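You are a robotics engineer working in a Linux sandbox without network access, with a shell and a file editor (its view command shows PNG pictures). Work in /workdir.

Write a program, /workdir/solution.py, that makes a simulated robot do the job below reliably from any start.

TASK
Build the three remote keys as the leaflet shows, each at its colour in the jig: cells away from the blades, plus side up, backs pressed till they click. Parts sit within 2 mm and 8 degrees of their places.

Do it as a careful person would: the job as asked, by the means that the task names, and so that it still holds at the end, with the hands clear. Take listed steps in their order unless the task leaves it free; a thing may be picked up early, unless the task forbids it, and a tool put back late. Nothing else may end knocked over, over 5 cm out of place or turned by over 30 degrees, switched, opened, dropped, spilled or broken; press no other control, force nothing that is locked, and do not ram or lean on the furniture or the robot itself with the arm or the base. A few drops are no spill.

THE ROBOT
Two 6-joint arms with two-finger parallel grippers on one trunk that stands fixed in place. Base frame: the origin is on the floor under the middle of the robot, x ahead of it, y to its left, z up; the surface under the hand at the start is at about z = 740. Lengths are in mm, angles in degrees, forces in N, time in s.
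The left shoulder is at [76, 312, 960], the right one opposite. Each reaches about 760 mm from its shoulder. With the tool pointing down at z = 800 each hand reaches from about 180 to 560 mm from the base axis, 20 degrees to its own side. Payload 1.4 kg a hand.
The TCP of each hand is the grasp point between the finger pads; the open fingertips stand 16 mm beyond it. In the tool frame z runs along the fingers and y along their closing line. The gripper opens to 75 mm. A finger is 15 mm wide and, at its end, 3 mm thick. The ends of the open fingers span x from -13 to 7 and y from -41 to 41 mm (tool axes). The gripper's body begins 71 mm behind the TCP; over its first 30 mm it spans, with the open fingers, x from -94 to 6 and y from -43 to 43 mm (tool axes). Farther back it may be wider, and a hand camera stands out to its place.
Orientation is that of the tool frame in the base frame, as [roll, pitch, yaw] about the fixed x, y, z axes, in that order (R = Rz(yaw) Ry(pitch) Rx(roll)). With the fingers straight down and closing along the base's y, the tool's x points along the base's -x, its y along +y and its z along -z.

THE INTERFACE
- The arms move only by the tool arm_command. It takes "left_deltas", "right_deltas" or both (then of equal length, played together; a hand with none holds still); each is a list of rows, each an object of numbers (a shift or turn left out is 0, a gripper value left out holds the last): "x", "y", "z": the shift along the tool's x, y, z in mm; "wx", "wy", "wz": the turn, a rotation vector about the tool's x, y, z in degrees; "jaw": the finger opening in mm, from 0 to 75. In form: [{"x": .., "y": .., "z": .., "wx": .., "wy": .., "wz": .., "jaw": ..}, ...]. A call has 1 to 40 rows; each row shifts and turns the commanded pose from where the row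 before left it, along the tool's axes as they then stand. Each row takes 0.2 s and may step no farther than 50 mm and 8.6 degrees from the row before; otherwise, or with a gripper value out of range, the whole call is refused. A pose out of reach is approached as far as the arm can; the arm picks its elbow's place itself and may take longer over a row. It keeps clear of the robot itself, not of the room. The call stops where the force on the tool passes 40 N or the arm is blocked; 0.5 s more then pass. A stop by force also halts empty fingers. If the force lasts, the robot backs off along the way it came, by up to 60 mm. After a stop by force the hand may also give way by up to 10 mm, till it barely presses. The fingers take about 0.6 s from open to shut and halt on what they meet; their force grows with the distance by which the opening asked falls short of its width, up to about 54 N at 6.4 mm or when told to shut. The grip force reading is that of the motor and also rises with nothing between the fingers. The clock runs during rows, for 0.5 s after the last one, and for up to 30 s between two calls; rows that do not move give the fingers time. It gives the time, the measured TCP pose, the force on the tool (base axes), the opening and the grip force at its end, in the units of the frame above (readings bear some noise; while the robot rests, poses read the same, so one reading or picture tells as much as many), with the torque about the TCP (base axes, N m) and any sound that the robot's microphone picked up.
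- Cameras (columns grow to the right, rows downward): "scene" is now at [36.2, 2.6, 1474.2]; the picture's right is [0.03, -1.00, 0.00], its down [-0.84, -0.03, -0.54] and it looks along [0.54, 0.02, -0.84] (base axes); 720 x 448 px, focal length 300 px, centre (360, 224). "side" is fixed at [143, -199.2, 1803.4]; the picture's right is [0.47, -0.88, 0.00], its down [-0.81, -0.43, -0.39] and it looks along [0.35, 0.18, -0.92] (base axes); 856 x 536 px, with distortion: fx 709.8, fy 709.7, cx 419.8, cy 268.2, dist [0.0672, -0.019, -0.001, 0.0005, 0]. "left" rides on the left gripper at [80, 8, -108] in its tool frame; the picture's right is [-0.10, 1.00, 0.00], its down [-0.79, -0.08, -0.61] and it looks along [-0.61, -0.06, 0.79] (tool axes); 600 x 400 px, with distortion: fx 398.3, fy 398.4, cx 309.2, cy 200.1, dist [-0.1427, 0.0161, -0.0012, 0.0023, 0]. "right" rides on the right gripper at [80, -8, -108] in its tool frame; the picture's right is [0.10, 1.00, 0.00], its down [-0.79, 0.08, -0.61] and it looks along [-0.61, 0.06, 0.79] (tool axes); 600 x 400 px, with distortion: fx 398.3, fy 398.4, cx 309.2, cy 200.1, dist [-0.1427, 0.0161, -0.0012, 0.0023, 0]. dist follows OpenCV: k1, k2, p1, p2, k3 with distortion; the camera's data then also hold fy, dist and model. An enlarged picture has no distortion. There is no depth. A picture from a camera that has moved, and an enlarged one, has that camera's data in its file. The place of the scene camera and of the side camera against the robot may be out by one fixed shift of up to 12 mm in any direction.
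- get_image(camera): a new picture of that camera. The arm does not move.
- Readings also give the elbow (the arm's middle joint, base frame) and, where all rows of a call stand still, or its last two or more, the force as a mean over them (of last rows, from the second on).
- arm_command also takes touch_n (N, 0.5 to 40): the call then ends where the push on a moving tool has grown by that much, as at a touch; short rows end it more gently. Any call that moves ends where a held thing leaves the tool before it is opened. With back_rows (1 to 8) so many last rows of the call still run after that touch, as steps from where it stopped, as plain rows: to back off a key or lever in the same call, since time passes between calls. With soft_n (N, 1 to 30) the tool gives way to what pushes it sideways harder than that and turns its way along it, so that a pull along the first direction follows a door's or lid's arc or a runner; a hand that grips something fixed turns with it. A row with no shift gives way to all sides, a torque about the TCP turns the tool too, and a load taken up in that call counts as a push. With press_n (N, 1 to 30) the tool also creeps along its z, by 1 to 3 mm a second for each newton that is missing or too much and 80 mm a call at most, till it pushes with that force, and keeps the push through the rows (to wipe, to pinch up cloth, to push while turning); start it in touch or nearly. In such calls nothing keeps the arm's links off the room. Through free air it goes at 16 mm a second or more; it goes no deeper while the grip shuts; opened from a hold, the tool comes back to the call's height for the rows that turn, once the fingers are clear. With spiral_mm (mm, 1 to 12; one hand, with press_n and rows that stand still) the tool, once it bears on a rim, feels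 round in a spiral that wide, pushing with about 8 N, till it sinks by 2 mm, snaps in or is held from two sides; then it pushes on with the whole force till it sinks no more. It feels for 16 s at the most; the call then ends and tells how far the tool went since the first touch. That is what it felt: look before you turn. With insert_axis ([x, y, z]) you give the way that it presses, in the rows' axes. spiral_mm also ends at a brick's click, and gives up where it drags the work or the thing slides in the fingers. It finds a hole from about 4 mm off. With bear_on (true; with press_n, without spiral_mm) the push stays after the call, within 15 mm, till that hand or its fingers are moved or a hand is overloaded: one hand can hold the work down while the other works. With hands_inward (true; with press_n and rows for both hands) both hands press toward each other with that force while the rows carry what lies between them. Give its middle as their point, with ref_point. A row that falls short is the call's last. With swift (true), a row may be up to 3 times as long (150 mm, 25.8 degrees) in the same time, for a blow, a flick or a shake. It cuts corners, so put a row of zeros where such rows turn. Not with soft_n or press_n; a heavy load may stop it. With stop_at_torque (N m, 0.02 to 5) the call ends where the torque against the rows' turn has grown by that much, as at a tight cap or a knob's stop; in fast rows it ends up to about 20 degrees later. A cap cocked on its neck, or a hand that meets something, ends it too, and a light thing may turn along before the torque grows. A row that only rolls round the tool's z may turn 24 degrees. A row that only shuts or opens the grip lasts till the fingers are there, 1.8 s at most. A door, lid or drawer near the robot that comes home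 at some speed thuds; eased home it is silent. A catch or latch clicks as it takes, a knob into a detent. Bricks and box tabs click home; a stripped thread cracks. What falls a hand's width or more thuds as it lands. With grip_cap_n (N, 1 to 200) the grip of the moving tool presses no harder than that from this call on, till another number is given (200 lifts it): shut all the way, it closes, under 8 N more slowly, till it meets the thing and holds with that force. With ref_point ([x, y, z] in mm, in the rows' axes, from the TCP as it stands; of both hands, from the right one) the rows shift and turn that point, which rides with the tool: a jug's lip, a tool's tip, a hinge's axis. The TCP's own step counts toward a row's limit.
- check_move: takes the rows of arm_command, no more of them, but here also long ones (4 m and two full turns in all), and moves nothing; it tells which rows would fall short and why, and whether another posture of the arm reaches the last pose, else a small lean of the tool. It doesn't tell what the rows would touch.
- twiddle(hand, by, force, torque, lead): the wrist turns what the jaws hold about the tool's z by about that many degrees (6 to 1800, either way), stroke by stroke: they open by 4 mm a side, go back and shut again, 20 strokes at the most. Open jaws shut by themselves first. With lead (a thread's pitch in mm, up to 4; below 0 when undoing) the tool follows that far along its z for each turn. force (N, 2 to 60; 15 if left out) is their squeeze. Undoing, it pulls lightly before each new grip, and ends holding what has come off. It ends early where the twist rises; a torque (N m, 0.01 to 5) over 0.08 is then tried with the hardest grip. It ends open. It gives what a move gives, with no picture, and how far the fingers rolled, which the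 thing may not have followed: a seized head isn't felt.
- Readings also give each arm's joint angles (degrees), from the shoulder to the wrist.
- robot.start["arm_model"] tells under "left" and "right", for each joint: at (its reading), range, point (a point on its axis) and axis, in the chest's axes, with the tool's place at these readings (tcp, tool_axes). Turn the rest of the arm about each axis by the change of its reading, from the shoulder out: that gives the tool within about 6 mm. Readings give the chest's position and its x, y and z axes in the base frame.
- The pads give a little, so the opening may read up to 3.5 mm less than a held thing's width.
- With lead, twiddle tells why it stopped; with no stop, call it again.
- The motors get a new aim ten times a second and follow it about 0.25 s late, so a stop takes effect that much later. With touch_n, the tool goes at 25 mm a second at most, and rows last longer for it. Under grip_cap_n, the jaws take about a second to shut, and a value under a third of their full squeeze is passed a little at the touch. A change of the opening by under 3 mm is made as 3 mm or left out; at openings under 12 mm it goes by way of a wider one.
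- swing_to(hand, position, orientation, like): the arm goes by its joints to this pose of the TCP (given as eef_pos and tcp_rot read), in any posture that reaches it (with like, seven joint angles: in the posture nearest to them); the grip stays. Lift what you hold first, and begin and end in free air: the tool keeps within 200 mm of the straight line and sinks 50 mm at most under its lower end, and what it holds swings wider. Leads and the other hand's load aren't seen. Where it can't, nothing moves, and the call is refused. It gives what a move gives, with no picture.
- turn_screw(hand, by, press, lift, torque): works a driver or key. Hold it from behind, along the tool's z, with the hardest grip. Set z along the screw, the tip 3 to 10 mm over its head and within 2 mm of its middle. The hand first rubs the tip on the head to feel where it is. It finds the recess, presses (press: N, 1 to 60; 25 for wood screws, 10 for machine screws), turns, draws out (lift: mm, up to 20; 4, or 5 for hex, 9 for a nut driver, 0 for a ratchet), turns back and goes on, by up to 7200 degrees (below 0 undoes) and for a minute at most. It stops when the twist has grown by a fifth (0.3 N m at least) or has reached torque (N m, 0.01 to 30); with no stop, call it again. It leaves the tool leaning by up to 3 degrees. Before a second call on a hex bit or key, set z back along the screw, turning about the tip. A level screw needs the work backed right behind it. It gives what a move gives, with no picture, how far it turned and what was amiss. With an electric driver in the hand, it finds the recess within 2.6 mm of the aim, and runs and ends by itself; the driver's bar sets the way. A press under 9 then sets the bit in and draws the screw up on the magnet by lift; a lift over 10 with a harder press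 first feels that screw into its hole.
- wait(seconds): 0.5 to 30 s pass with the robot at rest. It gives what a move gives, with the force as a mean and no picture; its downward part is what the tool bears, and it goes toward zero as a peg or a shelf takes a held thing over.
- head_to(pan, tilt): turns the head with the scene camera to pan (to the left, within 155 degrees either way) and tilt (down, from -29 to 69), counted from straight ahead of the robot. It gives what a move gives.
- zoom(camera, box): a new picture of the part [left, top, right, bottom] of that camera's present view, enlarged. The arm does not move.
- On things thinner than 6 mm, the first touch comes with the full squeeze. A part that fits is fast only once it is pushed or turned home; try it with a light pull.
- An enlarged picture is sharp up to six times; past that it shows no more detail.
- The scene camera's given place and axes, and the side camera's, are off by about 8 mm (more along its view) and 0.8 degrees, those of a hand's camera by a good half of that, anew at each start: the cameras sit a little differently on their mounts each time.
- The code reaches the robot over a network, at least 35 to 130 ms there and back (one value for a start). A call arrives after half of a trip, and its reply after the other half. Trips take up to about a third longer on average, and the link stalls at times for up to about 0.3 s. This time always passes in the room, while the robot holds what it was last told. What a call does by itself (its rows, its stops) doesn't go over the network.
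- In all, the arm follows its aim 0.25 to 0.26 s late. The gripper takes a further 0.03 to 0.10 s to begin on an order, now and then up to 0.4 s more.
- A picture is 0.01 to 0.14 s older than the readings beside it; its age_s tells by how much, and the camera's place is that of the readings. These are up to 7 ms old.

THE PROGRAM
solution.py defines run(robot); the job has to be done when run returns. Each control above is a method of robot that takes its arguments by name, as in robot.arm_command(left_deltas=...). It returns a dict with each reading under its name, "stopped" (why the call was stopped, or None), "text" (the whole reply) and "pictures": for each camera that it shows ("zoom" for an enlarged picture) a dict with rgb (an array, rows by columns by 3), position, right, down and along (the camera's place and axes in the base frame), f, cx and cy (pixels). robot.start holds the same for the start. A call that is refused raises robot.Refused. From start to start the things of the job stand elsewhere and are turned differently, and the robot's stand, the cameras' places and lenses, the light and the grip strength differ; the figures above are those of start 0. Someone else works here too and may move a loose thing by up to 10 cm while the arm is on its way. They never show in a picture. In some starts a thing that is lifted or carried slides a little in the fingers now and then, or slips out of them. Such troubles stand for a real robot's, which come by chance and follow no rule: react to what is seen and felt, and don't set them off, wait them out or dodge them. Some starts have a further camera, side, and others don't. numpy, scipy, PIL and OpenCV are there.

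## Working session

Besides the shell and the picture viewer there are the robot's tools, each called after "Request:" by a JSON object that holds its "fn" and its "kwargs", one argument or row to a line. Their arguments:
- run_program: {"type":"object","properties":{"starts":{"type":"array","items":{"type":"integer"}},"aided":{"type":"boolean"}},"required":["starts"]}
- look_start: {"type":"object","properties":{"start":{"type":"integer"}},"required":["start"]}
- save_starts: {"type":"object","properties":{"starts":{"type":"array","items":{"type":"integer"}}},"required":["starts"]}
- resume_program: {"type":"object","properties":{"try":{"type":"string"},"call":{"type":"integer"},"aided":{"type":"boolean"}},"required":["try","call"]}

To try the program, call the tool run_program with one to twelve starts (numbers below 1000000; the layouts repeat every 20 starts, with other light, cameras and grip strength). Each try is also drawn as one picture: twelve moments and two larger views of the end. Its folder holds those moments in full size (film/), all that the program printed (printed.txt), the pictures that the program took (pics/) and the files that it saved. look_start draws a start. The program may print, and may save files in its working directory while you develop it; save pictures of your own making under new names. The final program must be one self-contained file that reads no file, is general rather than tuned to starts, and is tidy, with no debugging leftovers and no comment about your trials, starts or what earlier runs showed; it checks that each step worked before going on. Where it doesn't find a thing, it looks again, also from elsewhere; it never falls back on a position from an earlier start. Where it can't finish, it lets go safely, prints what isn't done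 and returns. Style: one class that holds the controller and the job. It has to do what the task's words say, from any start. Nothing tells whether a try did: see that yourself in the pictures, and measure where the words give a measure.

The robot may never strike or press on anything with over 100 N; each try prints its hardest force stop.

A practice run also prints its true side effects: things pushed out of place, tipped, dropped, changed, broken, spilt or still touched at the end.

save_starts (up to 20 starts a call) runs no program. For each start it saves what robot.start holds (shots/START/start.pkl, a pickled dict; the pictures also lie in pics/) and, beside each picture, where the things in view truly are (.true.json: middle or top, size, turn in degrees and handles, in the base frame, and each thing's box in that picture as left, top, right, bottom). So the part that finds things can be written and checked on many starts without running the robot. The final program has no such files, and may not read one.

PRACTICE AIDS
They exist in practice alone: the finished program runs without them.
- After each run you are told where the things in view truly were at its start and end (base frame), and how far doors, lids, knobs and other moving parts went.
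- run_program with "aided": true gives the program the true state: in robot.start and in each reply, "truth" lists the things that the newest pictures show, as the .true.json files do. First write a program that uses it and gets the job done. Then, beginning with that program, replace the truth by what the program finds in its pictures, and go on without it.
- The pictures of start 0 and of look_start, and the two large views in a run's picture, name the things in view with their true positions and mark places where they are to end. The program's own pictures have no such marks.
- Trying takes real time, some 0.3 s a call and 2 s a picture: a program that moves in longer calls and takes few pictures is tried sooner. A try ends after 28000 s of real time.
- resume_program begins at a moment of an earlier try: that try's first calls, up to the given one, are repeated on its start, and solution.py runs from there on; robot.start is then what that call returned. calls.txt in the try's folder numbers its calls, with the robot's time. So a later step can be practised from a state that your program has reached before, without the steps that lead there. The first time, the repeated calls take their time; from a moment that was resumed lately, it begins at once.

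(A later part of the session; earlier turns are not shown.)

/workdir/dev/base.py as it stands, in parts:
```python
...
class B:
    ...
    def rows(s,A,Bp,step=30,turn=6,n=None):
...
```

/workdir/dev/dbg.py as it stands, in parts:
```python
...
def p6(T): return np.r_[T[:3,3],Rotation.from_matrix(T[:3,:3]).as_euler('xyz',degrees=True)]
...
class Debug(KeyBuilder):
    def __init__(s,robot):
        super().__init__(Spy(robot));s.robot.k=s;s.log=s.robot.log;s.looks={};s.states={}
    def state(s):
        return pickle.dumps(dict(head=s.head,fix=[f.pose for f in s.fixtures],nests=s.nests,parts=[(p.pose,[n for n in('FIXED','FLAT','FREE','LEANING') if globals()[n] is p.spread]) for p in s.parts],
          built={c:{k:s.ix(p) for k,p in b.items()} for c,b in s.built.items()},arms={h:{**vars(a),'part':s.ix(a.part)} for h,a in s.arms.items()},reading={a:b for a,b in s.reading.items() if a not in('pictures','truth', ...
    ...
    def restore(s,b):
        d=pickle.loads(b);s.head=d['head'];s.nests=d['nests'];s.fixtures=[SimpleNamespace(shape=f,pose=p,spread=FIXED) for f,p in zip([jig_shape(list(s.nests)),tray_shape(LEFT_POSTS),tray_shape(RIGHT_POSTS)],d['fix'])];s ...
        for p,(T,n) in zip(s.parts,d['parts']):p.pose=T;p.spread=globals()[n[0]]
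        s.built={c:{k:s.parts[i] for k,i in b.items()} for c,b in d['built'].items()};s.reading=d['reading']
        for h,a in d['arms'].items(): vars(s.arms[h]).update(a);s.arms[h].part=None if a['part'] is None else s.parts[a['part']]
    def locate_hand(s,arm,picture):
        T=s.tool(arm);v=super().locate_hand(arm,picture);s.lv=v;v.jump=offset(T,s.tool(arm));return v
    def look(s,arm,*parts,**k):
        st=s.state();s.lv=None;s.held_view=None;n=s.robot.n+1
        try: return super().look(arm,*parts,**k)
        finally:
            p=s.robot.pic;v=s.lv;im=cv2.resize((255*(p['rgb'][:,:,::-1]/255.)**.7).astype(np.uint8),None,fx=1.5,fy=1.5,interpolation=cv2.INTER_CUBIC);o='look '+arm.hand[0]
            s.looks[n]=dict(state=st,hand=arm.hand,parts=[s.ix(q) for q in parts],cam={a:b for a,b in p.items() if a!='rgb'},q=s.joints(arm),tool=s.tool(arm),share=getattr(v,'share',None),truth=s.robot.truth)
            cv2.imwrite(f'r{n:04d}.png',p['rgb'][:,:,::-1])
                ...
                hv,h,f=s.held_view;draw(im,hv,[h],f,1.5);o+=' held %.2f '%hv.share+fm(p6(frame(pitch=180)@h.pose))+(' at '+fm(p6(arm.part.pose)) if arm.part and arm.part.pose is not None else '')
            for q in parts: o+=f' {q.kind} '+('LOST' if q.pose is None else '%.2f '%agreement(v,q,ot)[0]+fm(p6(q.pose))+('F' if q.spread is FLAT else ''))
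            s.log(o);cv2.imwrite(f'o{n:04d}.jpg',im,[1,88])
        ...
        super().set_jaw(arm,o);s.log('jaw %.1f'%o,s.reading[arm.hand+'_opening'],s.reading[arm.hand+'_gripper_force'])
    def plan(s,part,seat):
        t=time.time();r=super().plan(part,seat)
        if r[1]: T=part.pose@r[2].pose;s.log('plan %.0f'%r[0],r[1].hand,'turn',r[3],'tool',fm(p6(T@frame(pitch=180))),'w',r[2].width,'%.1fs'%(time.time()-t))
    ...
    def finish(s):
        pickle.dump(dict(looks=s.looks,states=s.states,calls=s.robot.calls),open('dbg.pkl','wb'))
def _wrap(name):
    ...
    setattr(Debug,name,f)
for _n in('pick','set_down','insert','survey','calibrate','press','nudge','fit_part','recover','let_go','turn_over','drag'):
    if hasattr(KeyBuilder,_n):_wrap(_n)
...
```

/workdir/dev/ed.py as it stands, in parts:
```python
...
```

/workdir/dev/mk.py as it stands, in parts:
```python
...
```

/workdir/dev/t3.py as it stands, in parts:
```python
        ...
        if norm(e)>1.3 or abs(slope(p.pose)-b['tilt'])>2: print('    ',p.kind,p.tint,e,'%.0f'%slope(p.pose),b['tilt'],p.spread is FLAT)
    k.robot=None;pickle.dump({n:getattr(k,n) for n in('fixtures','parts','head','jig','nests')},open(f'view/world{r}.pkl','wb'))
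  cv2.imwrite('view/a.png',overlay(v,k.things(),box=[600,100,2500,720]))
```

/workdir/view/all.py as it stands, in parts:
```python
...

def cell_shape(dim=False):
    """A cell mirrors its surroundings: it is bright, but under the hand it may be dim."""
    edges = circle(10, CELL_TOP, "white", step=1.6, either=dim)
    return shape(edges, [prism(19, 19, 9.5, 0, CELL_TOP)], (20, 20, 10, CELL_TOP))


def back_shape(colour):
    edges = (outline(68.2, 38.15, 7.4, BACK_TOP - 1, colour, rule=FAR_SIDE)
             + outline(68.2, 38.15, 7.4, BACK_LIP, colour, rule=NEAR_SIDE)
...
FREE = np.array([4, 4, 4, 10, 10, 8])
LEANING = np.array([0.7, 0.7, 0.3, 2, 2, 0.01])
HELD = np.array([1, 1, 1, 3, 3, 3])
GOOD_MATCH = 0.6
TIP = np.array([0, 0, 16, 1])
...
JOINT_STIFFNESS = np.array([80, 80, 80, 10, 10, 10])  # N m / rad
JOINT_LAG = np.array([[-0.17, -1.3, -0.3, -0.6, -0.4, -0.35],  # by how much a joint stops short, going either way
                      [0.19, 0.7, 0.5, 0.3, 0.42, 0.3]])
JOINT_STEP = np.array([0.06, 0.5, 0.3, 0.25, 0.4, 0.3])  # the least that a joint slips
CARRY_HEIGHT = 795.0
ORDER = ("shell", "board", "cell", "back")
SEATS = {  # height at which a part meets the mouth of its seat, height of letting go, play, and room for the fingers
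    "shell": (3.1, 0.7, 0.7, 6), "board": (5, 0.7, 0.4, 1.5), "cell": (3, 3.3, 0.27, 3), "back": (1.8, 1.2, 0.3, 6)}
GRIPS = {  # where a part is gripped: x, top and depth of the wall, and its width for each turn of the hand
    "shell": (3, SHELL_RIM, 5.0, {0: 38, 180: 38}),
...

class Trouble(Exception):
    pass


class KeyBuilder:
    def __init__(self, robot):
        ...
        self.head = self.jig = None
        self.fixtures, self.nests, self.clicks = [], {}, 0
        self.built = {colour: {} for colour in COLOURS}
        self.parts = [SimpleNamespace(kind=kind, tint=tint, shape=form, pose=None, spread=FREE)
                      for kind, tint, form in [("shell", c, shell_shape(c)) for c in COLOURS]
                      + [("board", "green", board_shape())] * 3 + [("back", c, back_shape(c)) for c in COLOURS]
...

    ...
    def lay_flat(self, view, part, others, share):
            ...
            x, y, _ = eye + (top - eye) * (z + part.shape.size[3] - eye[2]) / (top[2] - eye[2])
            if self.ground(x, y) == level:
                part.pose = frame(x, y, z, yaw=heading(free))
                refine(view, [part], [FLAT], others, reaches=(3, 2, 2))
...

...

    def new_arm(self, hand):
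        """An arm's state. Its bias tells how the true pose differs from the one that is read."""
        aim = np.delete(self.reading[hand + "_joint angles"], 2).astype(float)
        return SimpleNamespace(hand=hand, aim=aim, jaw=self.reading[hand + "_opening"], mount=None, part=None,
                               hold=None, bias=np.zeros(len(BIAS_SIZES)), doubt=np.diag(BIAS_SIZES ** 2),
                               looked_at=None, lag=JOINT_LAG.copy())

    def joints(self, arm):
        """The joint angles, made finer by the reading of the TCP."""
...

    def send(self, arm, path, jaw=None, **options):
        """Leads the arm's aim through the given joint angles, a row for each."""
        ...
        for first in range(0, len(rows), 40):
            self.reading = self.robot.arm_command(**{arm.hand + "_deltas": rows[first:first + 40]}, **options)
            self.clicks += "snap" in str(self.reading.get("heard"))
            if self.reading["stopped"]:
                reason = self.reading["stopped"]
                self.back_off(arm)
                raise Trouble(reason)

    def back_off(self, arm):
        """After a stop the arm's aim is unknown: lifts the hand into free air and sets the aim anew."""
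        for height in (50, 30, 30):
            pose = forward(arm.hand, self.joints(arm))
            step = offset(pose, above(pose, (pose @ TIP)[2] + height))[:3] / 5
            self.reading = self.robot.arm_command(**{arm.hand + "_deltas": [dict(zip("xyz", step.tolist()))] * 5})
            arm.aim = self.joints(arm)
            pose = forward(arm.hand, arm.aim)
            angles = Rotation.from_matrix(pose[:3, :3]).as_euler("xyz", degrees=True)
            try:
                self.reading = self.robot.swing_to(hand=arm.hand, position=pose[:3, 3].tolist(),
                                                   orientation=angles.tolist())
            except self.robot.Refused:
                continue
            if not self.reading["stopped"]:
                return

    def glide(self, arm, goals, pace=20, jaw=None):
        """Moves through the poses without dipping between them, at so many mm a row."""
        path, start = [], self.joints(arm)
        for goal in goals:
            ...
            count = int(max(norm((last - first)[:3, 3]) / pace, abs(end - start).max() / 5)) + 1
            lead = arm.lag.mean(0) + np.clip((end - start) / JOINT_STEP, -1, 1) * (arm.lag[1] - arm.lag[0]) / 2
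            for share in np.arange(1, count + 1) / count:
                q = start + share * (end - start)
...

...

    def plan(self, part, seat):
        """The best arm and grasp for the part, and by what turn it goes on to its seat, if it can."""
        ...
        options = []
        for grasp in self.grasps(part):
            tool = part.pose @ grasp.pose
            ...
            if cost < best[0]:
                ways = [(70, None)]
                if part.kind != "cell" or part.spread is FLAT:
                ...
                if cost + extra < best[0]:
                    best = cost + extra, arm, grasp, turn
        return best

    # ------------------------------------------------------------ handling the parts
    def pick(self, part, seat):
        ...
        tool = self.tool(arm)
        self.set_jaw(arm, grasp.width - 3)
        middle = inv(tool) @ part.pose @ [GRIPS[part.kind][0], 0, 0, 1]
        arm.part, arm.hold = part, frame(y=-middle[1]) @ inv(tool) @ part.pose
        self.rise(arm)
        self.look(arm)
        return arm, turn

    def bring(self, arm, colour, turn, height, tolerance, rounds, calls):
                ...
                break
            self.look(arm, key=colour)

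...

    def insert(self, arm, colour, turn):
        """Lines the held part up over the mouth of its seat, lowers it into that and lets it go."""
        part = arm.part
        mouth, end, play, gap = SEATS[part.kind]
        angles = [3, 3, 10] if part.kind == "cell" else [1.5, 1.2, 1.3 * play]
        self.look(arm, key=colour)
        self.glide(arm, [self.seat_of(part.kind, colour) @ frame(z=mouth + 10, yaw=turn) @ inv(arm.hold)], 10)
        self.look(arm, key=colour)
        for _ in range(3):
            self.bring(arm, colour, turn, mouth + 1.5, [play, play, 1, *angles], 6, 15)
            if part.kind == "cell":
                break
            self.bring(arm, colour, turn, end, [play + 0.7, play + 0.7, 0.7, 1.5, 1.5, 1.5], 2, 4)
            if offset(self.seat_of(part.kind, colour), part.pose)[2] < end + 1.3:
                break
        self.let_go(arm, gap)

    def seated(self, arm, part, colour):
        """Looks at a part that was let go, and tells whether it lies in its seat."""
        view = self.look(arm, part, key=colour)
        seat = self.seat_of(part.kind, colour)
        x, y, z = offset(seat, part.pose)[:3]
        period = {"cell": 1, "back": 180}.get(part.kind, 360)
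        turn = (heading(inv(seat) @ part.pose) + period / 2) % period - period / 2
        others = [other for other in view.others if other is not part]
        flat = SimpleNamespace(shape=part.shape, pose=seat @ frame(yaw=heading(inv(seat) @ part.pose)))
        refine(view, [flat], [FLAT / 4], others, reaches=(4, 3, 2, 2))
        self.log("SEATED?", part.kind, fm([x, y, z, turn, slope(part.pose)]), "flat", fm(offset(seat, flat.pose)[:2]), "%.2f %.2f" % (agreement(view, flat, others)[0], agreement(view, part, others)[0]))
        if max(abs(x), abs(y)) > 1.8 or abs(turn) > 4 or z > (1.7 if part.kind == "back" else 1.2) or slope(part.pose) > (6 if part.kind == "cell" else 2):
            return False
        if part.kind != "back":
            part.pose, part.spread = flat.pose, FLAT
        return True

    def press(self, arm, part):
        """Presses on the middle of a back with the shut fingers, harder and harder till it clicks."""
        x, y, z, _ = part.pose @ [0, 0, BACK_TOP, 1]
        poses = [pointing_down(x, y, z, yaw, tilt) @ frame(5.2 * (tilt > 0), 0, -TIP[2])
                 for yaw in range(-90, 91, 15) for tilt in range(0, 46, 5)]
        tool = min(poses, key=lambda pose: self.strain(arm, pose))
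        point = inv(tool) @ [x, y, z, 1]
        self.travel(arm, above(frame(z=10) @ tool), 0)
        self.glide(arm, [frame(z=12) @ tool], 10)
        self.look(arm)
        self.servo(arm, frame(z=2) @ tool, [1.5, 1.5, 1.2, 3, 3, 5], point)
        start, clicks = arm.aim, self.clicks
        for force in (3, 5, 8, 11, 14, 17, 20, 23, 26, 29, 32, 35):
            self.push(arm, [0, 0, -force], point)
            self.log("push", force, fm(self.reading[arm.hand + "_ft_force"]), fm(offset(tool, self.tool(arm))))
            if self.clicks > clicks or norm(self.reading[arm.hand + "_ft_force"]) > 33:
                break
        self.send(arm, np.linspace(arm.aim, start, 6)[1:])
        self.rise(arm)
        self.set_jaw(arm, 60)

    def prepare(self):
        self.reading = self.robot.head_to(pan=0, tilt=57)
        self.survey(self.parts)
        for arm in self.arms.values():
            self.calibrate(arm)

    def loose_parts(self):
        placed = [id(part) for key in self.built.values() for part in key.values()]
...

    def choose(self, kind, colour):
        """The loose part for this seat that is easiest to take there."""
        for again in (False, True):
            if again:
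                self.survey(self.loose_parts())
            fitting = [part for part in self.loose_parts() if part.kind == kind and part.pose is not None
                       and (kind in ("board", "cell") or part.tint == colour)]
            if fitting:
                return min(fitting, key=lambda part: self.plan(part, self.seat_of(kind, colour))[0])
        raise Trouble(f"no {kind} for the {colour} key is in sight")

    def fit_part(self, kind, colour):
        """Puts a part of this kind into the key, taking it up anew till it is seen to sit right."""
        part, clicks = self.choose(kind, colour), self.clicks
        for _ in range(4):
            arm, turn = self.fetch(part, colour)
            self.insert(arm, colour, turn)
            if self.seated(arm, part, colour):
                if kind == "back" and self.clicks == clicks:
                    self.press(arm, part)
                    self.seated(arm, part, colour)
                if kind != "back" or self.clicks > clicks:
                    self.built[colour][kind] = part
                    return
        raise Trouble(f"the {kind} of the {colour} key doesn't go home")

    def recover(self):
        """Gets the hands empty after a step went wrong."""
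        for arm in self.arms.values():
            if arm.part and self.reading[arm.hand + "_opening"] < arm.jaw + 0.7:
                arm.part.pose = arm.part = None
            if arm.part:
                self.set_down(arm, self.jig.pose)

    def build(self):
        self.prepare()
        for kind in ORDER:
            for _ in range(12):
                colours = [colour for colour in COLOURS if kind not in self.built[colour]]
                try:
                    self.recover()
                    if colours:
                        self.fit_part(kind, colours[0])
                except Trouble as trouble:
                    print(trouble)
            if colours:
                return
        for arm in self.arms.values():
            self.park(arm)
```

```bash
cd /workdir/dev && export OMP_NUM_THREADS=1 && python3 - <<'E'
from ed import *
# ---- models
put('cell_shape','''
def cell_shape(dim=False):
    """A cell mirrors its surroundings: it is bright, but between the fingers it may be dim."""
    edges = circle(10, CELL_TOP, "white", step=1.6, either=dim)
    if dim:
        edges += circle(10, 0.2, "white", rule=NEAR_SIDE, either=True)
    return shape(edges, [prism(19, 19, 9.5, 0, CELL_TOP)], (20, 20, 10, CELL_TOP))
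''')
put('blobs','''
def blobs(view, tint, size, count, region):
    """Places in a region of the work top where a patch of about that size stands out most by the tint."""
    x, y = np.meshgrid(np.arange(240, 840, 2.0), np.arange(-720, 620, 2.0))
    points = np.stack([x, y, 0 * x + POST_TOP], -1)
    pixels = project(view, apply(inv(view.camera), points))
    inside = (np.all((pixels > 0) & (pixels < view.size - 1), -1) & region(points)).astype(np.float32)
    values = sample(view, pixels) @ np.float32(TINT[tint] / norm(TINT[tint]))

    def mean(width):
        return cv2.GaussianBlur(values * inside, (0, 0), width) / (cv2.GaussianBlur(inside, (0, 0), width) + 1e-6)

    contrast = (mean(size / 6) - mean(size / 2.5)) * inside
    peaks = (contrast == cv2.dilate(contrast, np.ones((9, 9)))) & (contrast > 2)
    return points[peaks][np.argsort(-contrast[peaks])[:count]]
''')
rep('''LEANING = np.array([0.7, 0.7, 0.3, 2, 2, 0.01])
''','''LEANING = np.array([0.7, 0.7, 0.3, 2, 2, 0.01])
SEEN = np.array([2, 2, 0.8, 2, 2, 3])
''')
rep('''JOINT_STEP = np.array([0.06, 0.5, 0.3, 0.25, 0.4, 0.3])  # the least that a joint slips
''','''JOINT_STEP = np.array([0.06, 0.5, 0.3, 0.25, 0.4, 0.3])  # the least that a joint slips
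JOINT_PLAY = np.array([0.11, 0.03, 0.01, 0.03, 0.06, 0.03])  # half of the backlash
JOINT_FLEX = np.array([0.04, 0.05, 0.03, 0.03, 0.05, 0.01])  # share of the motor's lead by which a link yields
''')
rep('''[[-0.17, -1.3, -0.3, -0.6, -0.4, -0.35],  # by how much a joint stops short, going either way
                      [0.19, 0.7, 0.5, 0.3, 0.42, 0.3]])''','''[[-0.28, -1.4, -0.3, -0.65, -0.48, -0.38],  # by how much a joint stops short, either way
                      [0.3, 0.75, 0.5, 0.34, 0.5, 0.33]])''')
rep('pose=None, spread=FREE)\n                      for kind','pose=None, spread=FREE, last=None)\n                      for kind')
rep('self.fixtures, self.nests, self.clicks = [], {}, 0','self.fixtures, self.nests, self.phantoms, self.clicks = [], {}, [], 0')
rep('''            if self.ground(x, y) == level:
''','''            spot = np.array([[x, y, level + 2.5]])
            if self.ground(x, y) == level and all(depth_inside(other, spot)[0] < 0 for other in others):
''')
put('find','''
    def find(self, view, part, others, reach=np.inf):
        """Searches the view for the part, first where it was last, and puts it at the best match if that is good."""
        small = part.kind == "cell"
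        others = [other for other in others if other is not part]
        rivals = [other for other in others if getattr(other, "tint", None) == part.tint]
        eye, trial = view.camera[:3, 3], SimpleNamespace(**vars(part))

        def covered(point, things):
            return any(hides(thing, eye, [2 * point - eye], 1)[0] for thing in things)

        def on_jig(points):
            return np.all(abs(apply(inv(self.jig.pose), points) - [7, 0, 0]) < [68, 115, 50], -1)

        spots = [] if part.last is None else [(part.last, None)]
        if small:
            posts = [self.fixtures[1].pose @ frame(CELL_POST_X, y) for y in POST_ROWS]
            spots += [(post[:3, 3], post) for post in posts]
        count = 36 if small else 12 if part.tint == "white" else 6
        for region, share in ((lambda points: ~on_jig(points), 1), (on_jig, 0.5)):
            found = blobs(view, part.tint, 20 if small else 50, int(count * share), region)
            spots += [(spot, None) for spot in found if on_jig(spot[None])[0] or not covered(spot, rivals)]
        spots += [((nest @ [HOLDER_X * small, 0, SHELL_RIM, 1])[:3], None) for nest in self.nests.values()]
        best = 0
        for centre, post in spots:
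            if best > 0.85 + 0.05 * small or (part.last is not None and norm(centre - part.last) > reach):
                continue
            if post is None:
                level = int(np.clip(view.focal[0] / norm(centre - eye) * (1 if small else 2), 2, 5))
                poses = self.guesses(view, part, centre, 2.5 if small else 4, 1500 if small else 5000)
                share = match(view, trial, others, poses, FREE, level, 3, lambda thing: -slope(thing.pose) / 500)
                if part.kind in ("shell", "board") and share > 0.3:
                    share = match(view, trial, others, trial.pose @ [frame(), frame(yaw=180)], FREE, 2)
                share = self.lay_flat(view, trial, others, share) if share > 0.5 else 0
                share -= 0.25 * (small and trial.spread is FREE)
            else:
                share = self.lean_on_post(view, trial, others, post) * 0.9
            top = top_of(trial)
            if (share > max(best, GOOD_MATCH - 0.15 * (post is not None)) and TABLE - 10 < top[2] < TABLE + 45
                    and not covered(top, [rival for rival in rivals
                                          if rival.kind == part.kind or top_of(rival)[2] > top[2] - 3 + 6 * small])
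                    and sum(kind == part.kind and norm(top - spot) < 5 for kind, spot in self.phantoms) < 2
                    and agreement(view, trial, others)[1] > 0.25 * len(part.shape.edges)):
                best, part.pose, part.spread = share, trial.pose, trial.spread
        return best
''')
put('track','''
    def track(self, view, part, close=False):
        """Fits the part where it was last seen, or searches round there. Tells whether it was found.

        Close to the fingers their shadow spoils the picture, and the earlier pose counts for more.
        """
        others = [other for other in view.others if other is not part]
        for shaded in (True, False)[not close:]:
            trial = SimpleNamespace(**vars(part))
            if shaded and part.kind == "cell":
                trial.shape = cell_shape(dim=True)
            refine(view, [trial], [trial.spread / (12 if shaded else 1)], others)
            share = agreement(view, trial, others)[0]
            if share > (0.4 if norm(offset(part.pose, trial.pose)) < 1.5 else 0.65):
                if trial.spread is FREE:
                    self.lay_flat(view, trial, others, share)
                part.pose, part.spread = trial.pose, trial.spread
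                break
        else:
            self.lose(part)
            self.find(view, part, others, 30)
        part.spread = FLAT if part.spread is FLAT else SEEN
        return part.pose is not None

    def lose(self, part):
        """Forgets where a part is; a key that had it must be built anew from there."""
        part.last, part.pose = top_of(part), None
        for key in self.built.values():
            if key.get(part.kind) is part:
                for kind in ORDER[ORDER.index(part.kind):]:
                    key.pop(kind, None)
''')
put('follow','''
    def follow(self, view, key):
        """Keeps up with the parts of a key, which shift within their play."""
        shift = np.eye(4)
        for part in key.values():
            others = [other for other in view.others if other is not part]
            old, part.pose = part.pose, shift @ part.pose
            best = max(agreement(view, part, others)[0], 0.55)
            for start in (part.pose, old):
                trial = SimpleNamespace(shape=part.shape, pose=start)
                refine(view, [trial], [FLAT * [0.4, 0.4, 0, 0, 0, 0.4]], others)
                share, count = agreement(view, trial, others)
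                if count > 30 and share > best:
                    best, part.pose = share, trial.pose
            shift = part.pose @ inv(old)
''')
put('survey','''
    def survey(self):
        """Checks on all parts with the head camera, both arms being out of its way."""
        for arm in self.arms.values():
            self.park(arm)
        view = self.head_view()
        if self.jig is None and not self.find_fixtures(view):
            raise Trouble("the jig and the trays are not in sight")
        for part in sorted(self.parts, key=lambda part: -ORDER.index(part.kind)):
            if part.pose is not None:
                trial, others = SimpleNamespace(**vars(part)), [thing for thing in self.things() if thing is not part]
                refine(view, [trial], [FLAT], others)
                share, count = agreement(view, trial, others)
                if count > 0.25 * len(part.shape.edges) and share < 0.4:
                    self.lose(part)
        for part in self.parts:
            if part.pose is None:
                self.find(view, part, self.things())
''')
rep('''class Trouble(Exception):''','''def top_of(part):
    return (part.pose @ [0, 0, part.shape.size[3], 1])[:3]


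class Trouble(Exception):''')
# ---- arm
put('new_arm','''
    def new_arm(self, hand):
        """An arm's state. Its bias tells how the true pose differs from the one that is read."""
        motors = self.motors(hand)
        return SimpleNamespace(hand=hand, aim=motors, motors=motors, slack=np.zeros(6), lag=JOINT_LAG.copy(),
                               jaw=self.reading[hand + "_opening"], mount=None, part=None, hold=None,
                               bias=np.zeros(len(BIAS_SIZES)), doubt=np.diag(BIAS_SIZES ** 2), looked_at=None)
''')
put('joints','''
    def motors(self, hand):
        """The angles that the motors read, made finer by the reading of the TCP."""
        q = np.delete(self.reading[hand + "_joint angles"], 2).astype(float)
        pose = forward(hand, q)
        rates = pose[:3, :3] @ jacobian(hand, q)[:3]
        miss = self.reading[hand + "_eef_pos"] - pose[:3, 3]
        return q + rates.T @ np.linalg.solve(rates @ rates.T + 4 * np.eye(3), miss)

    def note(self, reply):
        """Takes in the readings of a move."""
        self.reading = reply
        self.clicks += "snap" in str(reply.get("heard"))
        for arm in self.arms.values():
            motors = self.motors(arm.hand)
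            arm.slack, arm.motors = np.clip(arm.slack + motors - arm.motors, -JOINT_PLAY, JOINT_PLAY), motors

    def joints(self, arm):
        """The angles of the links, which trail their motors."""
        return arm.motors - arm.slack - JOINT_FLEX * (arm.aim - arm.motors)
''')
put('look','''
    def look(self, arm, part=None, colour=None):
        """Takes a picture with the hand's camera: finds the hand, its hold, a loose part and a key in it."""
        picture = self.robot.get_image(camera=arm.hand)["pictures"][arm.hand]
        if arm.part:
            self.check_hold(arm, picture)
        view = self.locate_hand(arm, picture)
        tool = self.tool(arm)
        if arm.part:
            arm.part.pose = tool @ arm.hold
        view.others = self.things() + [self.gripper(arm, tool)]
        if colour and view.located:
            self.follow(view, self.built[colour])
        if part and not self.track(view, part, (tool @ TIP)[2] < top_of(part)[2] + 8):
            self.phantoms.append((part.kind, part.last))
            raise Trouble(f"a {part.kind} is not where it was")
        return view
''')
rep('''            self.reading = self.robot.arm_command(**{arm.hand + "_deltas": rows[first:first + 40]}, **options)
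            self.clicks += "snap" in str(self.reading.get("heard"))
            if self.reading["stopped"]:
                reason = self.reading["stopped"]
''','''            self.note(self.robot.arm_command(**{arm.hand + "_deltas": rows[first:first + 40]}))
            if arm.part:
                arm.part.pose = self.tool(arm, arm.motors - arm.slack) @ arm.hold
            reason = self.reading["stopped"]
            if reason:
''')
rep('def send(self, arm, path, jaw=None, **options):','def send(self, arm, path, jaw=None):')
put('back_off','''
    def back_off(self, arm):
        """After a stop the arms' aims are unknown: lifts the hand into free air and sets them anew."""
        for _ in range(3):
            pose = forward(arm.hand, arm.motors)
            step = offset(pose, above(pose, (pose @ TIP)[2] + 40))[:3] / 5
            self.note(self.robot.arm_command(**{arm.hand + "_deltas": [dict(zip("xyz", step.tolist()))] * 5}))
            if all([self.reset_aim(each) for each in self.arms.values()]):
                return

    def reset_aim(self, arm):
        arm.aim = arm.motors
        pose = forward(arm.hand, arm.aim)
        angles = Rotation.from_matrix(pose[:3, :3]).as_euler("xyz", degrees=True)
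        try:
            self.note(self.robot.swing_to(hand=arm.hand, position=pose[:3, 3].tolist(), orientation=angles.tolist()))
        except self.robot.Refused:
            return False
        return not self.reading["stopped"]
''')
rep('''            lead = arm.lag.mean(0) + np.clip((end - start) / JOINT_STEP, -1, 1) * (arm.lag[1] - arm.lag[0]) / 2
''','''            lead = self.lead(arm, end - start)
''')
rep('''    def glide(self, arm, goals, pace=20, jaw=None):''','''    def lead(self, arm, way):
        """How far beyond its goal each joint is aimed, to get there against its friction."""
        return arm.lag.mean(0) + np.clip(way / JOINT_STEP, -1, 1) * (arm.lag[1] - arm.lag[0]) / 2

    def glide(self, arm, goals, pace=20, jaw=None):''')
put('push','''
    def push(self, arm, force, point=TIP, shift=(0, 0, 0)):
        """Leads the aim on so far that a point of the tool shifts, and presses with this force on what it touches."""
        q = self.joints(arm)
        tool = self.tool(arm, q)
        way = np.linalg.solve(jacobian(arm.hand, q), offset(tool, frame(*shift) @ tool))
        levers = np.array([((self.tool(arm, q + 0.01 * e) - tool) @ point)[:3] for e in np.eye(6)]) / np.radians(10)
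        goal = q + way + self.lead(arm, way) + np.degrees(levers @ force / JOINT_STIFFNESS)
        self.send(arm, np.linspace(arm.aim, goal, 4 + int(abs(goal - arm.aim).max() / 4))[1:])
''')
# ---- plan
put('grasps','''
    def grasps(self, part, cramped):
        """Ways to grip the part: the tool's pose against it, the width and the opening before."""
        x, top, depth, widths = GRIPS[part.kind]
        lean = slope(part.pose)
        depth = (depth + 2 * (part.kind == "cell" and lean > 15)) * (0.6 if cramped > 1 else 1)
        room = 4 if cramped else 5 if part.kind == "board" else 9
        for turn, width in widths.items():
            if abs((part.pose @ frame(yaw=turn))[2, 1]) < (0.2 if part.kind == "cell" else 0.45):
                for tilt in np.arange(-5 * round(lean / 5) - 5, 48 + lean, 5):
                    along, angle = np.clip(tilt / 10, -2.5, 2.5), np.radians(abs(tilt))
                    bite = max((depth - (5.2 - abs(along)) * np.sin(angle)) / max(np.cos(angle), 0.7), 1.5)
                    pose = pointing_down(x, 0, top, turn, tilt) @ frame(-along, 0, bite - TIP[2])
                    yield SimpleNamespace(pose=pose, width=width, opening=min(width + room, 75))
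''')
rep('''    def plan(self, part, seat):''','''    def plan(self, part, seat, cramped=0):''')
rep('for grasp in self.grasps(part):','for grasp in self.grasps(part, cramped):')
rep('''                    best = cost + extra, arm, grasp, turn
        return best
''','''                    best = cost + extra, arm, grasp, turn
        return self.plan(part, seat, cramped + 1) if best[1] is None and cramped < 2 else best
''')
rep('ways = [(70, None)]','ways = [(90, None)]')
# ---- job
rep('''        self.set_jaw(arm, grasp.width - 3)
''','''        self.set_jaw(arm, grasp.width - 3)
        if not -2.3 < self.reading[arm.hand + "_opening"] - grasp.width < 1.5:
            part.spread = FREE
            self.set_jaw(arm, grasp.opening + 3)
            raise Trouble(f"the fingers have missed a {part.kind}")
''')
rep('self.look(arm, key=colour)','self.look(arm, colour=colour)',3)
put('insert','''
    def insert(self, arm, colour, turn):
        """Lines the held part up over the mouth of its seat, lowers it into that and lets it go."""
        part = arm.part
        mouth, play, gap = SEATS[part.kind]
        angles = [4, 4, 10] if part.kind == "cell" else [1.5, 1.2, 1.3 * play]
        self.look(arm, colour=colour)
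        self.glide(arm, [self.seat_of(part.kind, colour) @ frame(z=mouth + 10, yaw=turn) @ inv(arm.hold)], 10)
        self.look(arm, colour=colour)
        self.bring(arm, colour, turn, mouth + 2.5, [play, play, 1.3, *angles], 6, 15)
        if part.kind != "cell":
            self.bring(arm, colour, turn, 0.7, [1.5, 1.5, 0.7, 2, 2, 2], 1, 2)
            self.push(arm, [0, 0, -5])
            self.push(arm, [0, 0, 0])
        self.let_go(arm, gap)

    def misfit(self, part, colour):
        """Shift and turn of a part against its seat."""
        step = inv(self.seat_of(part.kind, colour)) @ part.pose
        period = {"cell": 0.001, "back": 180}.get(part.kind, 360)
        return np.r_[step[:3, 3], (heading(step) + period / 2) % period - period / 2]

    def at_seat(self, part, colour):
        return np.all(abs(self.misfit(part, colour)) < [6, 6, 6, 6])
''')
put('seated','''
    def seated(self, arm, part, colour):
        """Looks at a part that was let go, and tells whether it lies in its seat."""
        part.spread = FREE
        view = self.look(arm, part, colour)
        if not self.at_seat(part, colour):
            return False
        seat, others = self.seat_of(part.kind, colour), [other for other in view.others if other is not part]
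        flat = SimpleNamespace(**{**vars(part), "pose": seat @ frame(yaw=heading(inv(seat) @ part.pose))})
        refine(view, [flat], [FLAT * [0.4, 0.4, 0, 0, 0, 0.4]], others)
        share, free_share = agreement(view, flat, others)[0], agreement(view, part, others)[0]
        self.log("SEATED?", part.kind, fm([*self.misfit(part, colour), slope(part.pose)]), "flat", fm(self.misfit(flat, colour)[[0, 1, 3]]), "%.2f %.2f" % (share, free_share))
        if part.kind == "back":
            return np.all(abs(self.misfit(part, colour)) < [1, 1, 2.5, 1.5]) and slope(part.pose) < 2.5
        level = slope(part.pose) < (7 if part.kind == "cell" else 1.8) and self.misfit(part, colour)[2] < 1.8
        if np.all(abs(self.misfit(flat, colour)) < [1.6, 1.6, 1, 3]) and share > free_share - (0.2 if level else 0):
            part.pose, part.spread = flat.pose, FLAT
            return True
        return False

    def touching(self, part):
        """The arm and the pose with which the shut fingers rest on the part, and their point of touch."""
        x, y, z, _ = spot = part.pose @ [TOUCHES[part.kind][0], 0, TOUCHES[part.kind][1], 1]
        poses = [pointing_down(x, y, z, yaw, tilt) @ frame(5.2 * (tilt > 0), 0, -TIP[2])
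                 for yaw in range(-60, 61, 15) for tilt in range(0, 46, 5)]
        now = {hand: self.tool(arm) for hand, arm in self.arms.items()}
        arm, tool = min(((arm, pose) for arm in self.arms.values() for pose in poses),
                        key=lambda way: self.strain(*way) + 0.05 * norm(offset(now[way[0].hand], way[1])))
        return arm, tool, inv(tool) @ spot

    def touch(self, part):
        """Sets the shut fingers lightly on the part."""
        arm, tool, point = self.touching(part)
        self.travel(arm, above(frame(z=10) @ tool), 0)
        self.glide(arm, [frame(z=14) @ tool], 10)
        self.look(arm)
        self.servo(arm, frame(z=3) @ tool, [1.2, 1.2, 1.2, 3, 3, 5], point)
        self.push(arm, [0, 0, 0], point, (0, 0, -3))
        self.push(arm, [0, 0, -5], point)
        return arm, point

    def lift_off(self, arm):
        self.push(arm, [0, 0, 0])
        self.rise(arm)
        self.set_jaw(arm, 60)

    def nudge(self, part, colour):
        """Rubs a part that has stuck on the rim of its seat toward that seat."""
        way = (self.seat_of(part.kind, colour) - part.pose)[:2, 3] + 10 * part.pose[:2, 2]
        along = np.r_[way / norm(way), 0]
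        arm, point = self.touch(part)
        for _ in range(2):
            self.push(arm, 3 * along + [0, 0, -5], point, along * (1 + norm(self.misfit(part, colour)[:2]) / 2))
        self.lift_off(arm)
        return arm
''')
put('press','''
    def press(self, part):
        """Presses on the middle of a back, harder and harder till it clicks."""
        clicks = self.clicks
        arm, point = self.touch(part)
        for force in range(10, 41, 3):
            if self.clicks > clicks or norm(self.reading[arm.hand + "_ft_force"]) > 34:
                break
            self.push(arm, [0, 0, -force], point)
        self.log("pressed", force, fm(self.reading[arm.hand + "_ft_force"]))
        self.lift_off(arm)
        return arm
''')
put('prepare','''
    def prepare(self):
        self.note(self.robot.head_to(pan=0, tilt=57))
        self.survey()
        for arm in self.arms.values():
            self.calibrate(arm)
''')
put('choose','''
    def choose(self, kind, colour):
        """The loose part for this seat that is there already, or easiest to take there."""
        fitting = [part for part in self.loose_parts() if part.kind == kind and part.pose is not None
                   and (kind in ("board", "cell") or part.tint == colour)]
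        if not fitting:
            raise Trouble(f"no {kind} for the {colour} key is in sight")
        seat = self.seat_of(kind, colour)
        return min(fitting, key=lambda part: 0 if self.at_seat(part, colour) else self.plan(part, seat)[0])
''')
put('fit_part','''
    def fit_part(self, kind, colour):
        """Puts a part of this kind into the key, and works on it till it is seen to sit right."""
        part, clicks = self.choose(kind, colour), self.clicks
        for attempt in range(3):
            if attempt or not self.at_seat(part, colour):
                arm, turn = self.fetch(part, colour)
                self.insert(arm, colour, turn)
            else:
                arm, tool, _ = self.touching(part)
                self.travel(arm, above(frame(z=10) @ tool), 60)
            for turn in range(4):
                sits = self.seated(arm, part, colour)
                if sits and kind == "back" and self.clicks == clicks:
                    arm = self.press(part)
                    sits = self.seated(arm, part, colour) and self.clicks > clicks
                if sits:
                    self.built[colour][kind] = part
                    return
                if turn == 3 or not self.at_seat(part, colour):
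                    break
                arm = self.nudge(part, colour)
        raise Trouble(f"the {kind} of the {colour} key doesn't go home")
''')
put('recover','''
    def recover(self):
        """Gets the hands empty after a step went wrong, and looks where everything is."""
        for arm in self.arms.values():
            if arm.part and self.reading[arm.hand + "_opening"] < arm.jaw + 0.7:
                self.lose(arm.part)
                arm.part.last[2] = JIG_TOP + SHELL_RIM
                arm.part = None
            if arm.part:
                self.set_down(arm, self.jig.pose)
        self.survey()
''')
put('build','''
    def build(self):
        self.prepare()
        troubles, upset = 0, False
        while troubles < 5:
            try:
                if upset:
                    self.recover()
                upset = False
                steps = [(kind, colour) for kind in ORDER for colour in COLOURS if kind not in self.built[colour]]
                if not steps:
                    break
                self.fit_part(*steps[0])
            except Trouble as trouble:
                print(trouble)
                troubles, upset = troubles + 1, True
        for arm in self.arms.values():
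            self.park(arm)
''')
rep('''SEATS = {  # height at which a part meets the mouth of its seat, height of letting go, play, and room for the fingers
    "shell": (3.1, 0.7, 0.7, 6), "board": (5, 0.7, 0.4, 1.5), "cell": (3, 3.3, 0.27, 3), "back": (1.8, 1.2, 0.3, 6)}
''','''SEATS = {  # height at which a part meets the mouth of its seat, how well it is lined up, room for the fingers
    "shell": (3.1, 0.7, 6), "board": (4.5, 0.45, 1.5), "cell": (3.4, 0.27, 3), "back": (1.3, 0.35, 6)}
TOUCHES = {"shell": (0, SHELL_FLOOR), "board": (16, 4.6), "cell": (0, CELL_TOP), "back": (0, BACK_TOP)}  # x, z
''')
s=open('dbg.py').read()
s=s.replace("('FIXED','FLAT','FREE','LEANING') if globals()[n] is p.spread])","('FIXED','FLAT','FREE','LEANING','SEEN') if globals()[n] is p.spread]+[p.last])").replace("p.spread=globals()[n[0]]","p.spread=globals()[n[0]];p.last=n[1] if len(n)>1 else None")
s=s.replace("def look(s,arm,*parts,**k):\n","def look(s,arm,part=None,colour=None):\n        parts=[part] if part else [];ot=[]\n").replace("super().look(arm,*parts,**k)","super().look(arm,part,colour)").replace("for q in parts: o+=","for q in parts if v else []: o+=").replace("parts=[s.ix(q) for q in parts],","parts=[s.ix(q) for q in parts],colour=colour,")
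s=s.replace("def plan(s,part,seat):\n        t=time.time();r=super().plan(part,seat)","def plan(s,part,seat,*a):\n        t=time.time();r=super().plan(part,seat,*a)")
s=s.replace("    def locate_hand(s","""    def head_view(s,*a):
        v=super().head_view(*a);cv2.imwrite(f'h{s.robot.n:04d}.png',v.image[:,:,::-1].round().astype(np.uint8))
        s.heads[s.robot.n]=dict(state=s.state() if s.jig is not None else None,view={a:b for a,b in vars(v).items() if a not in('image','gradients')},truth=s.robot.truth);return v
    def locate_hand(s""").replace("s.states={}","s.states={};s.heads={}").replace("dict(looks=s.looks,","dict(heads=s.heads,looks=s.looks,")
open('dbg.py','w').write(s)
E
sed -i "s|open(f'view/|open(f'/workdir/view/|; s|cv2.imwrite('view/|cv2.imwrite('/workdir/view/|" t3.py; python3 t3.py 5 6 7 10 11 19 3 12 | grep -v True.*red; python3 mk.py m1
```

```text
  t 1.6 5.1 q [0.99 0.98 1.   0.9  0.9  0.9  0.99 0.98 0.99 0.97 0.9  0.88] shift [6.34 8.62] scale 0.9992
     cell white [-0.09  0.41 -0.39] 41 39 False
     cell white [ 0.44 -0.29 -0.08] 48 43 False
  t 1.6 7.9 q [0.84 0.95 0.   0.92 0.91 0.89 0.97 0.97 0.99 0.   0.   0.  ] shift [-80.33  41.06] scale 0.9922
     shell red [-0.24  0.05 14.51] 7 0 False
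     shell white [ 17.72 -70.38  18.18] 5 0 False
     board green [ 1.42 -1.4  -5.89] 5 0 False
     board green [ 0.47 -0.88 -7.65] 5 0 False
     board green [-1.17  0.74 -8.13] 5 0 False
     back red [139.89 -22.79  -4.9 ] 5 0 False
     back white [ 0.38 -0.54  1.72] 22 21 False
     back blue [ 0.55  0.63 -2.85] 4 0 False
  t 1.5 4.0 q [0.97 0.9  0.98 0.86 0.85 0.81 0.97 0.98 0.98 1.   1.   0.99] shift [13.31 -5.35] scale 1.0003
     back white [-1.31  0.53  2.55] 9 9 False
  t 1.5 3.3 q [0.88 0.92 0.94 0.86 0.87 0.82 0.98 0.99 1.   0.99 0.98 1.  ] shift [-1.72 -3.03] scale 0.9995
  t 1.6 4.5 q [1.   0.98 1.   0.87 0.85 0.84 0.99 1.   0.85 1.   0.99 0.99] shift [-5.32 12.26] scale 1.0000
     back white [-0.92  0.23  1.62] 12 12 False
  t 1.6 3.9 q [1.   0.97 1.   0.89 0.88 0.88 0.98 1.   0.99 0.99 0.99 0.88] shift [-19.12  10.2 ] scale 1.0004
     back white [-1.07 -0.07  1.67] 12 12 False
     cell white [ 0.37 -0.09  0.27] 56 52 False
  t 1.5 4.3 q [1.   0.98 1.   0.9  0.92 0.88 0.99 0.99 0.93 0.99 0.97 0.89] shift [ 6.95 -1.38] scale 1.0009
     back blue [-1.16  0.44  1.61] 7 7 False
  t 1.6 5.1 q [0.92 0.96 1.   0.91 0.9  0.85 0.97 0.93 0.   1.   1.   0.89] shift [-0.38  3.28] scale 0.9994
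     back red [ 3.49 -1.55 -3.82] 1 0 False
```

```bash
cd /workdir/dev && export OMP_NUM_THREADS=1 && python3 t3.py 6 | head -1; cp ../view/a.png ../view/b.png; python3 t3.py 12 | head -1; python3 -c "
import cv2,numpy as np
cv2.imwrite('/workdir/view/a.png',cv2.resize(np.vstack([cv2.imread('/workdir/view/b.png'),cv2.imread('/workdir/view/a.png')]),None,fx=.8,fy=.8,interpolation=cv2.INTER_AREA))"
```

```text
6 True [0.2  0.38 0.23] [479.92 -17.66   1.91] [array([ 58.16, 263.97,   1.09]), array([  24.43, -243.57,    0.04])] ['red', 'white', 'blue']
12 True [0.92 0.88 0.98] [ 505.26 -124.65   -1.01] [array([ 24.86, 245.27,   0.03]), array([  24.99, -245.01,    0.  ])] ['red', 'white', 'blue']
```

View /workdir/view/a.png

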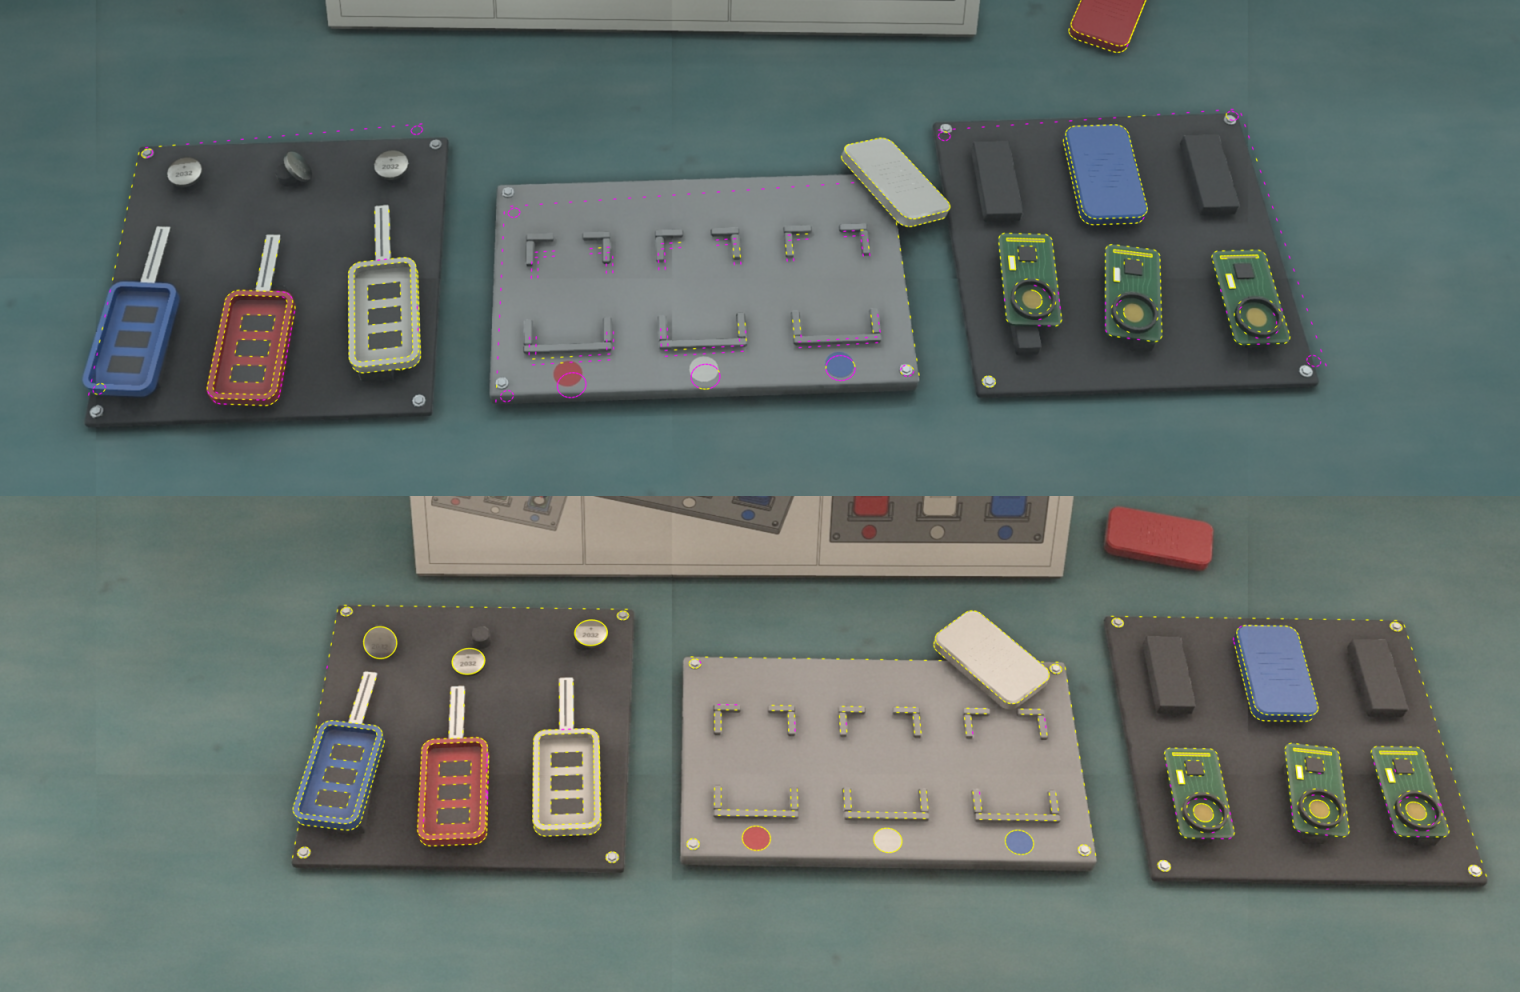

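```bash
cd /workdir/dev && export OMP_NUM_THREADS=1 && python3 t3.py 12 | tail -n +2; cat > x.py <<'E'
from t3 import *
w=pickle.load(open('/workdir/view/world12.pkl','rb'))
L=load('0[01][09]*start12');k=KeyBuilder(Stub(L));k.head=w['head'];v=k.head_view()
for p in w['parts'][6:9]: print(p.tint,None if p.pose is None else (p6(p.pose),agreement(v,p,[]),agreement(v,p,w['fixtures'])))
E
python3 x.py
```

```text
  t 1.6 5.6 q [0.92 0.96 1.   0.91 0.9  0.85 0.97 0.93 0.   1.   1.   0.89] shift [-0.38  3.28] scale 0.9994
     back red [ 3.49 -1.55 -3.82] 1 0 False
red (array([ 582.31, -198.02,  747.68,   -0.65,   -0.78,   40.08]), (0.6991157746708765, 87), (0.9654455935931151, 63))
white (array([ 571.16, -371.01,  749.  ,   -0.  ,    0.  ,  179.  ]), (0.9319164799947269, 86), (0.9319164799947269, 86))
blue None
```

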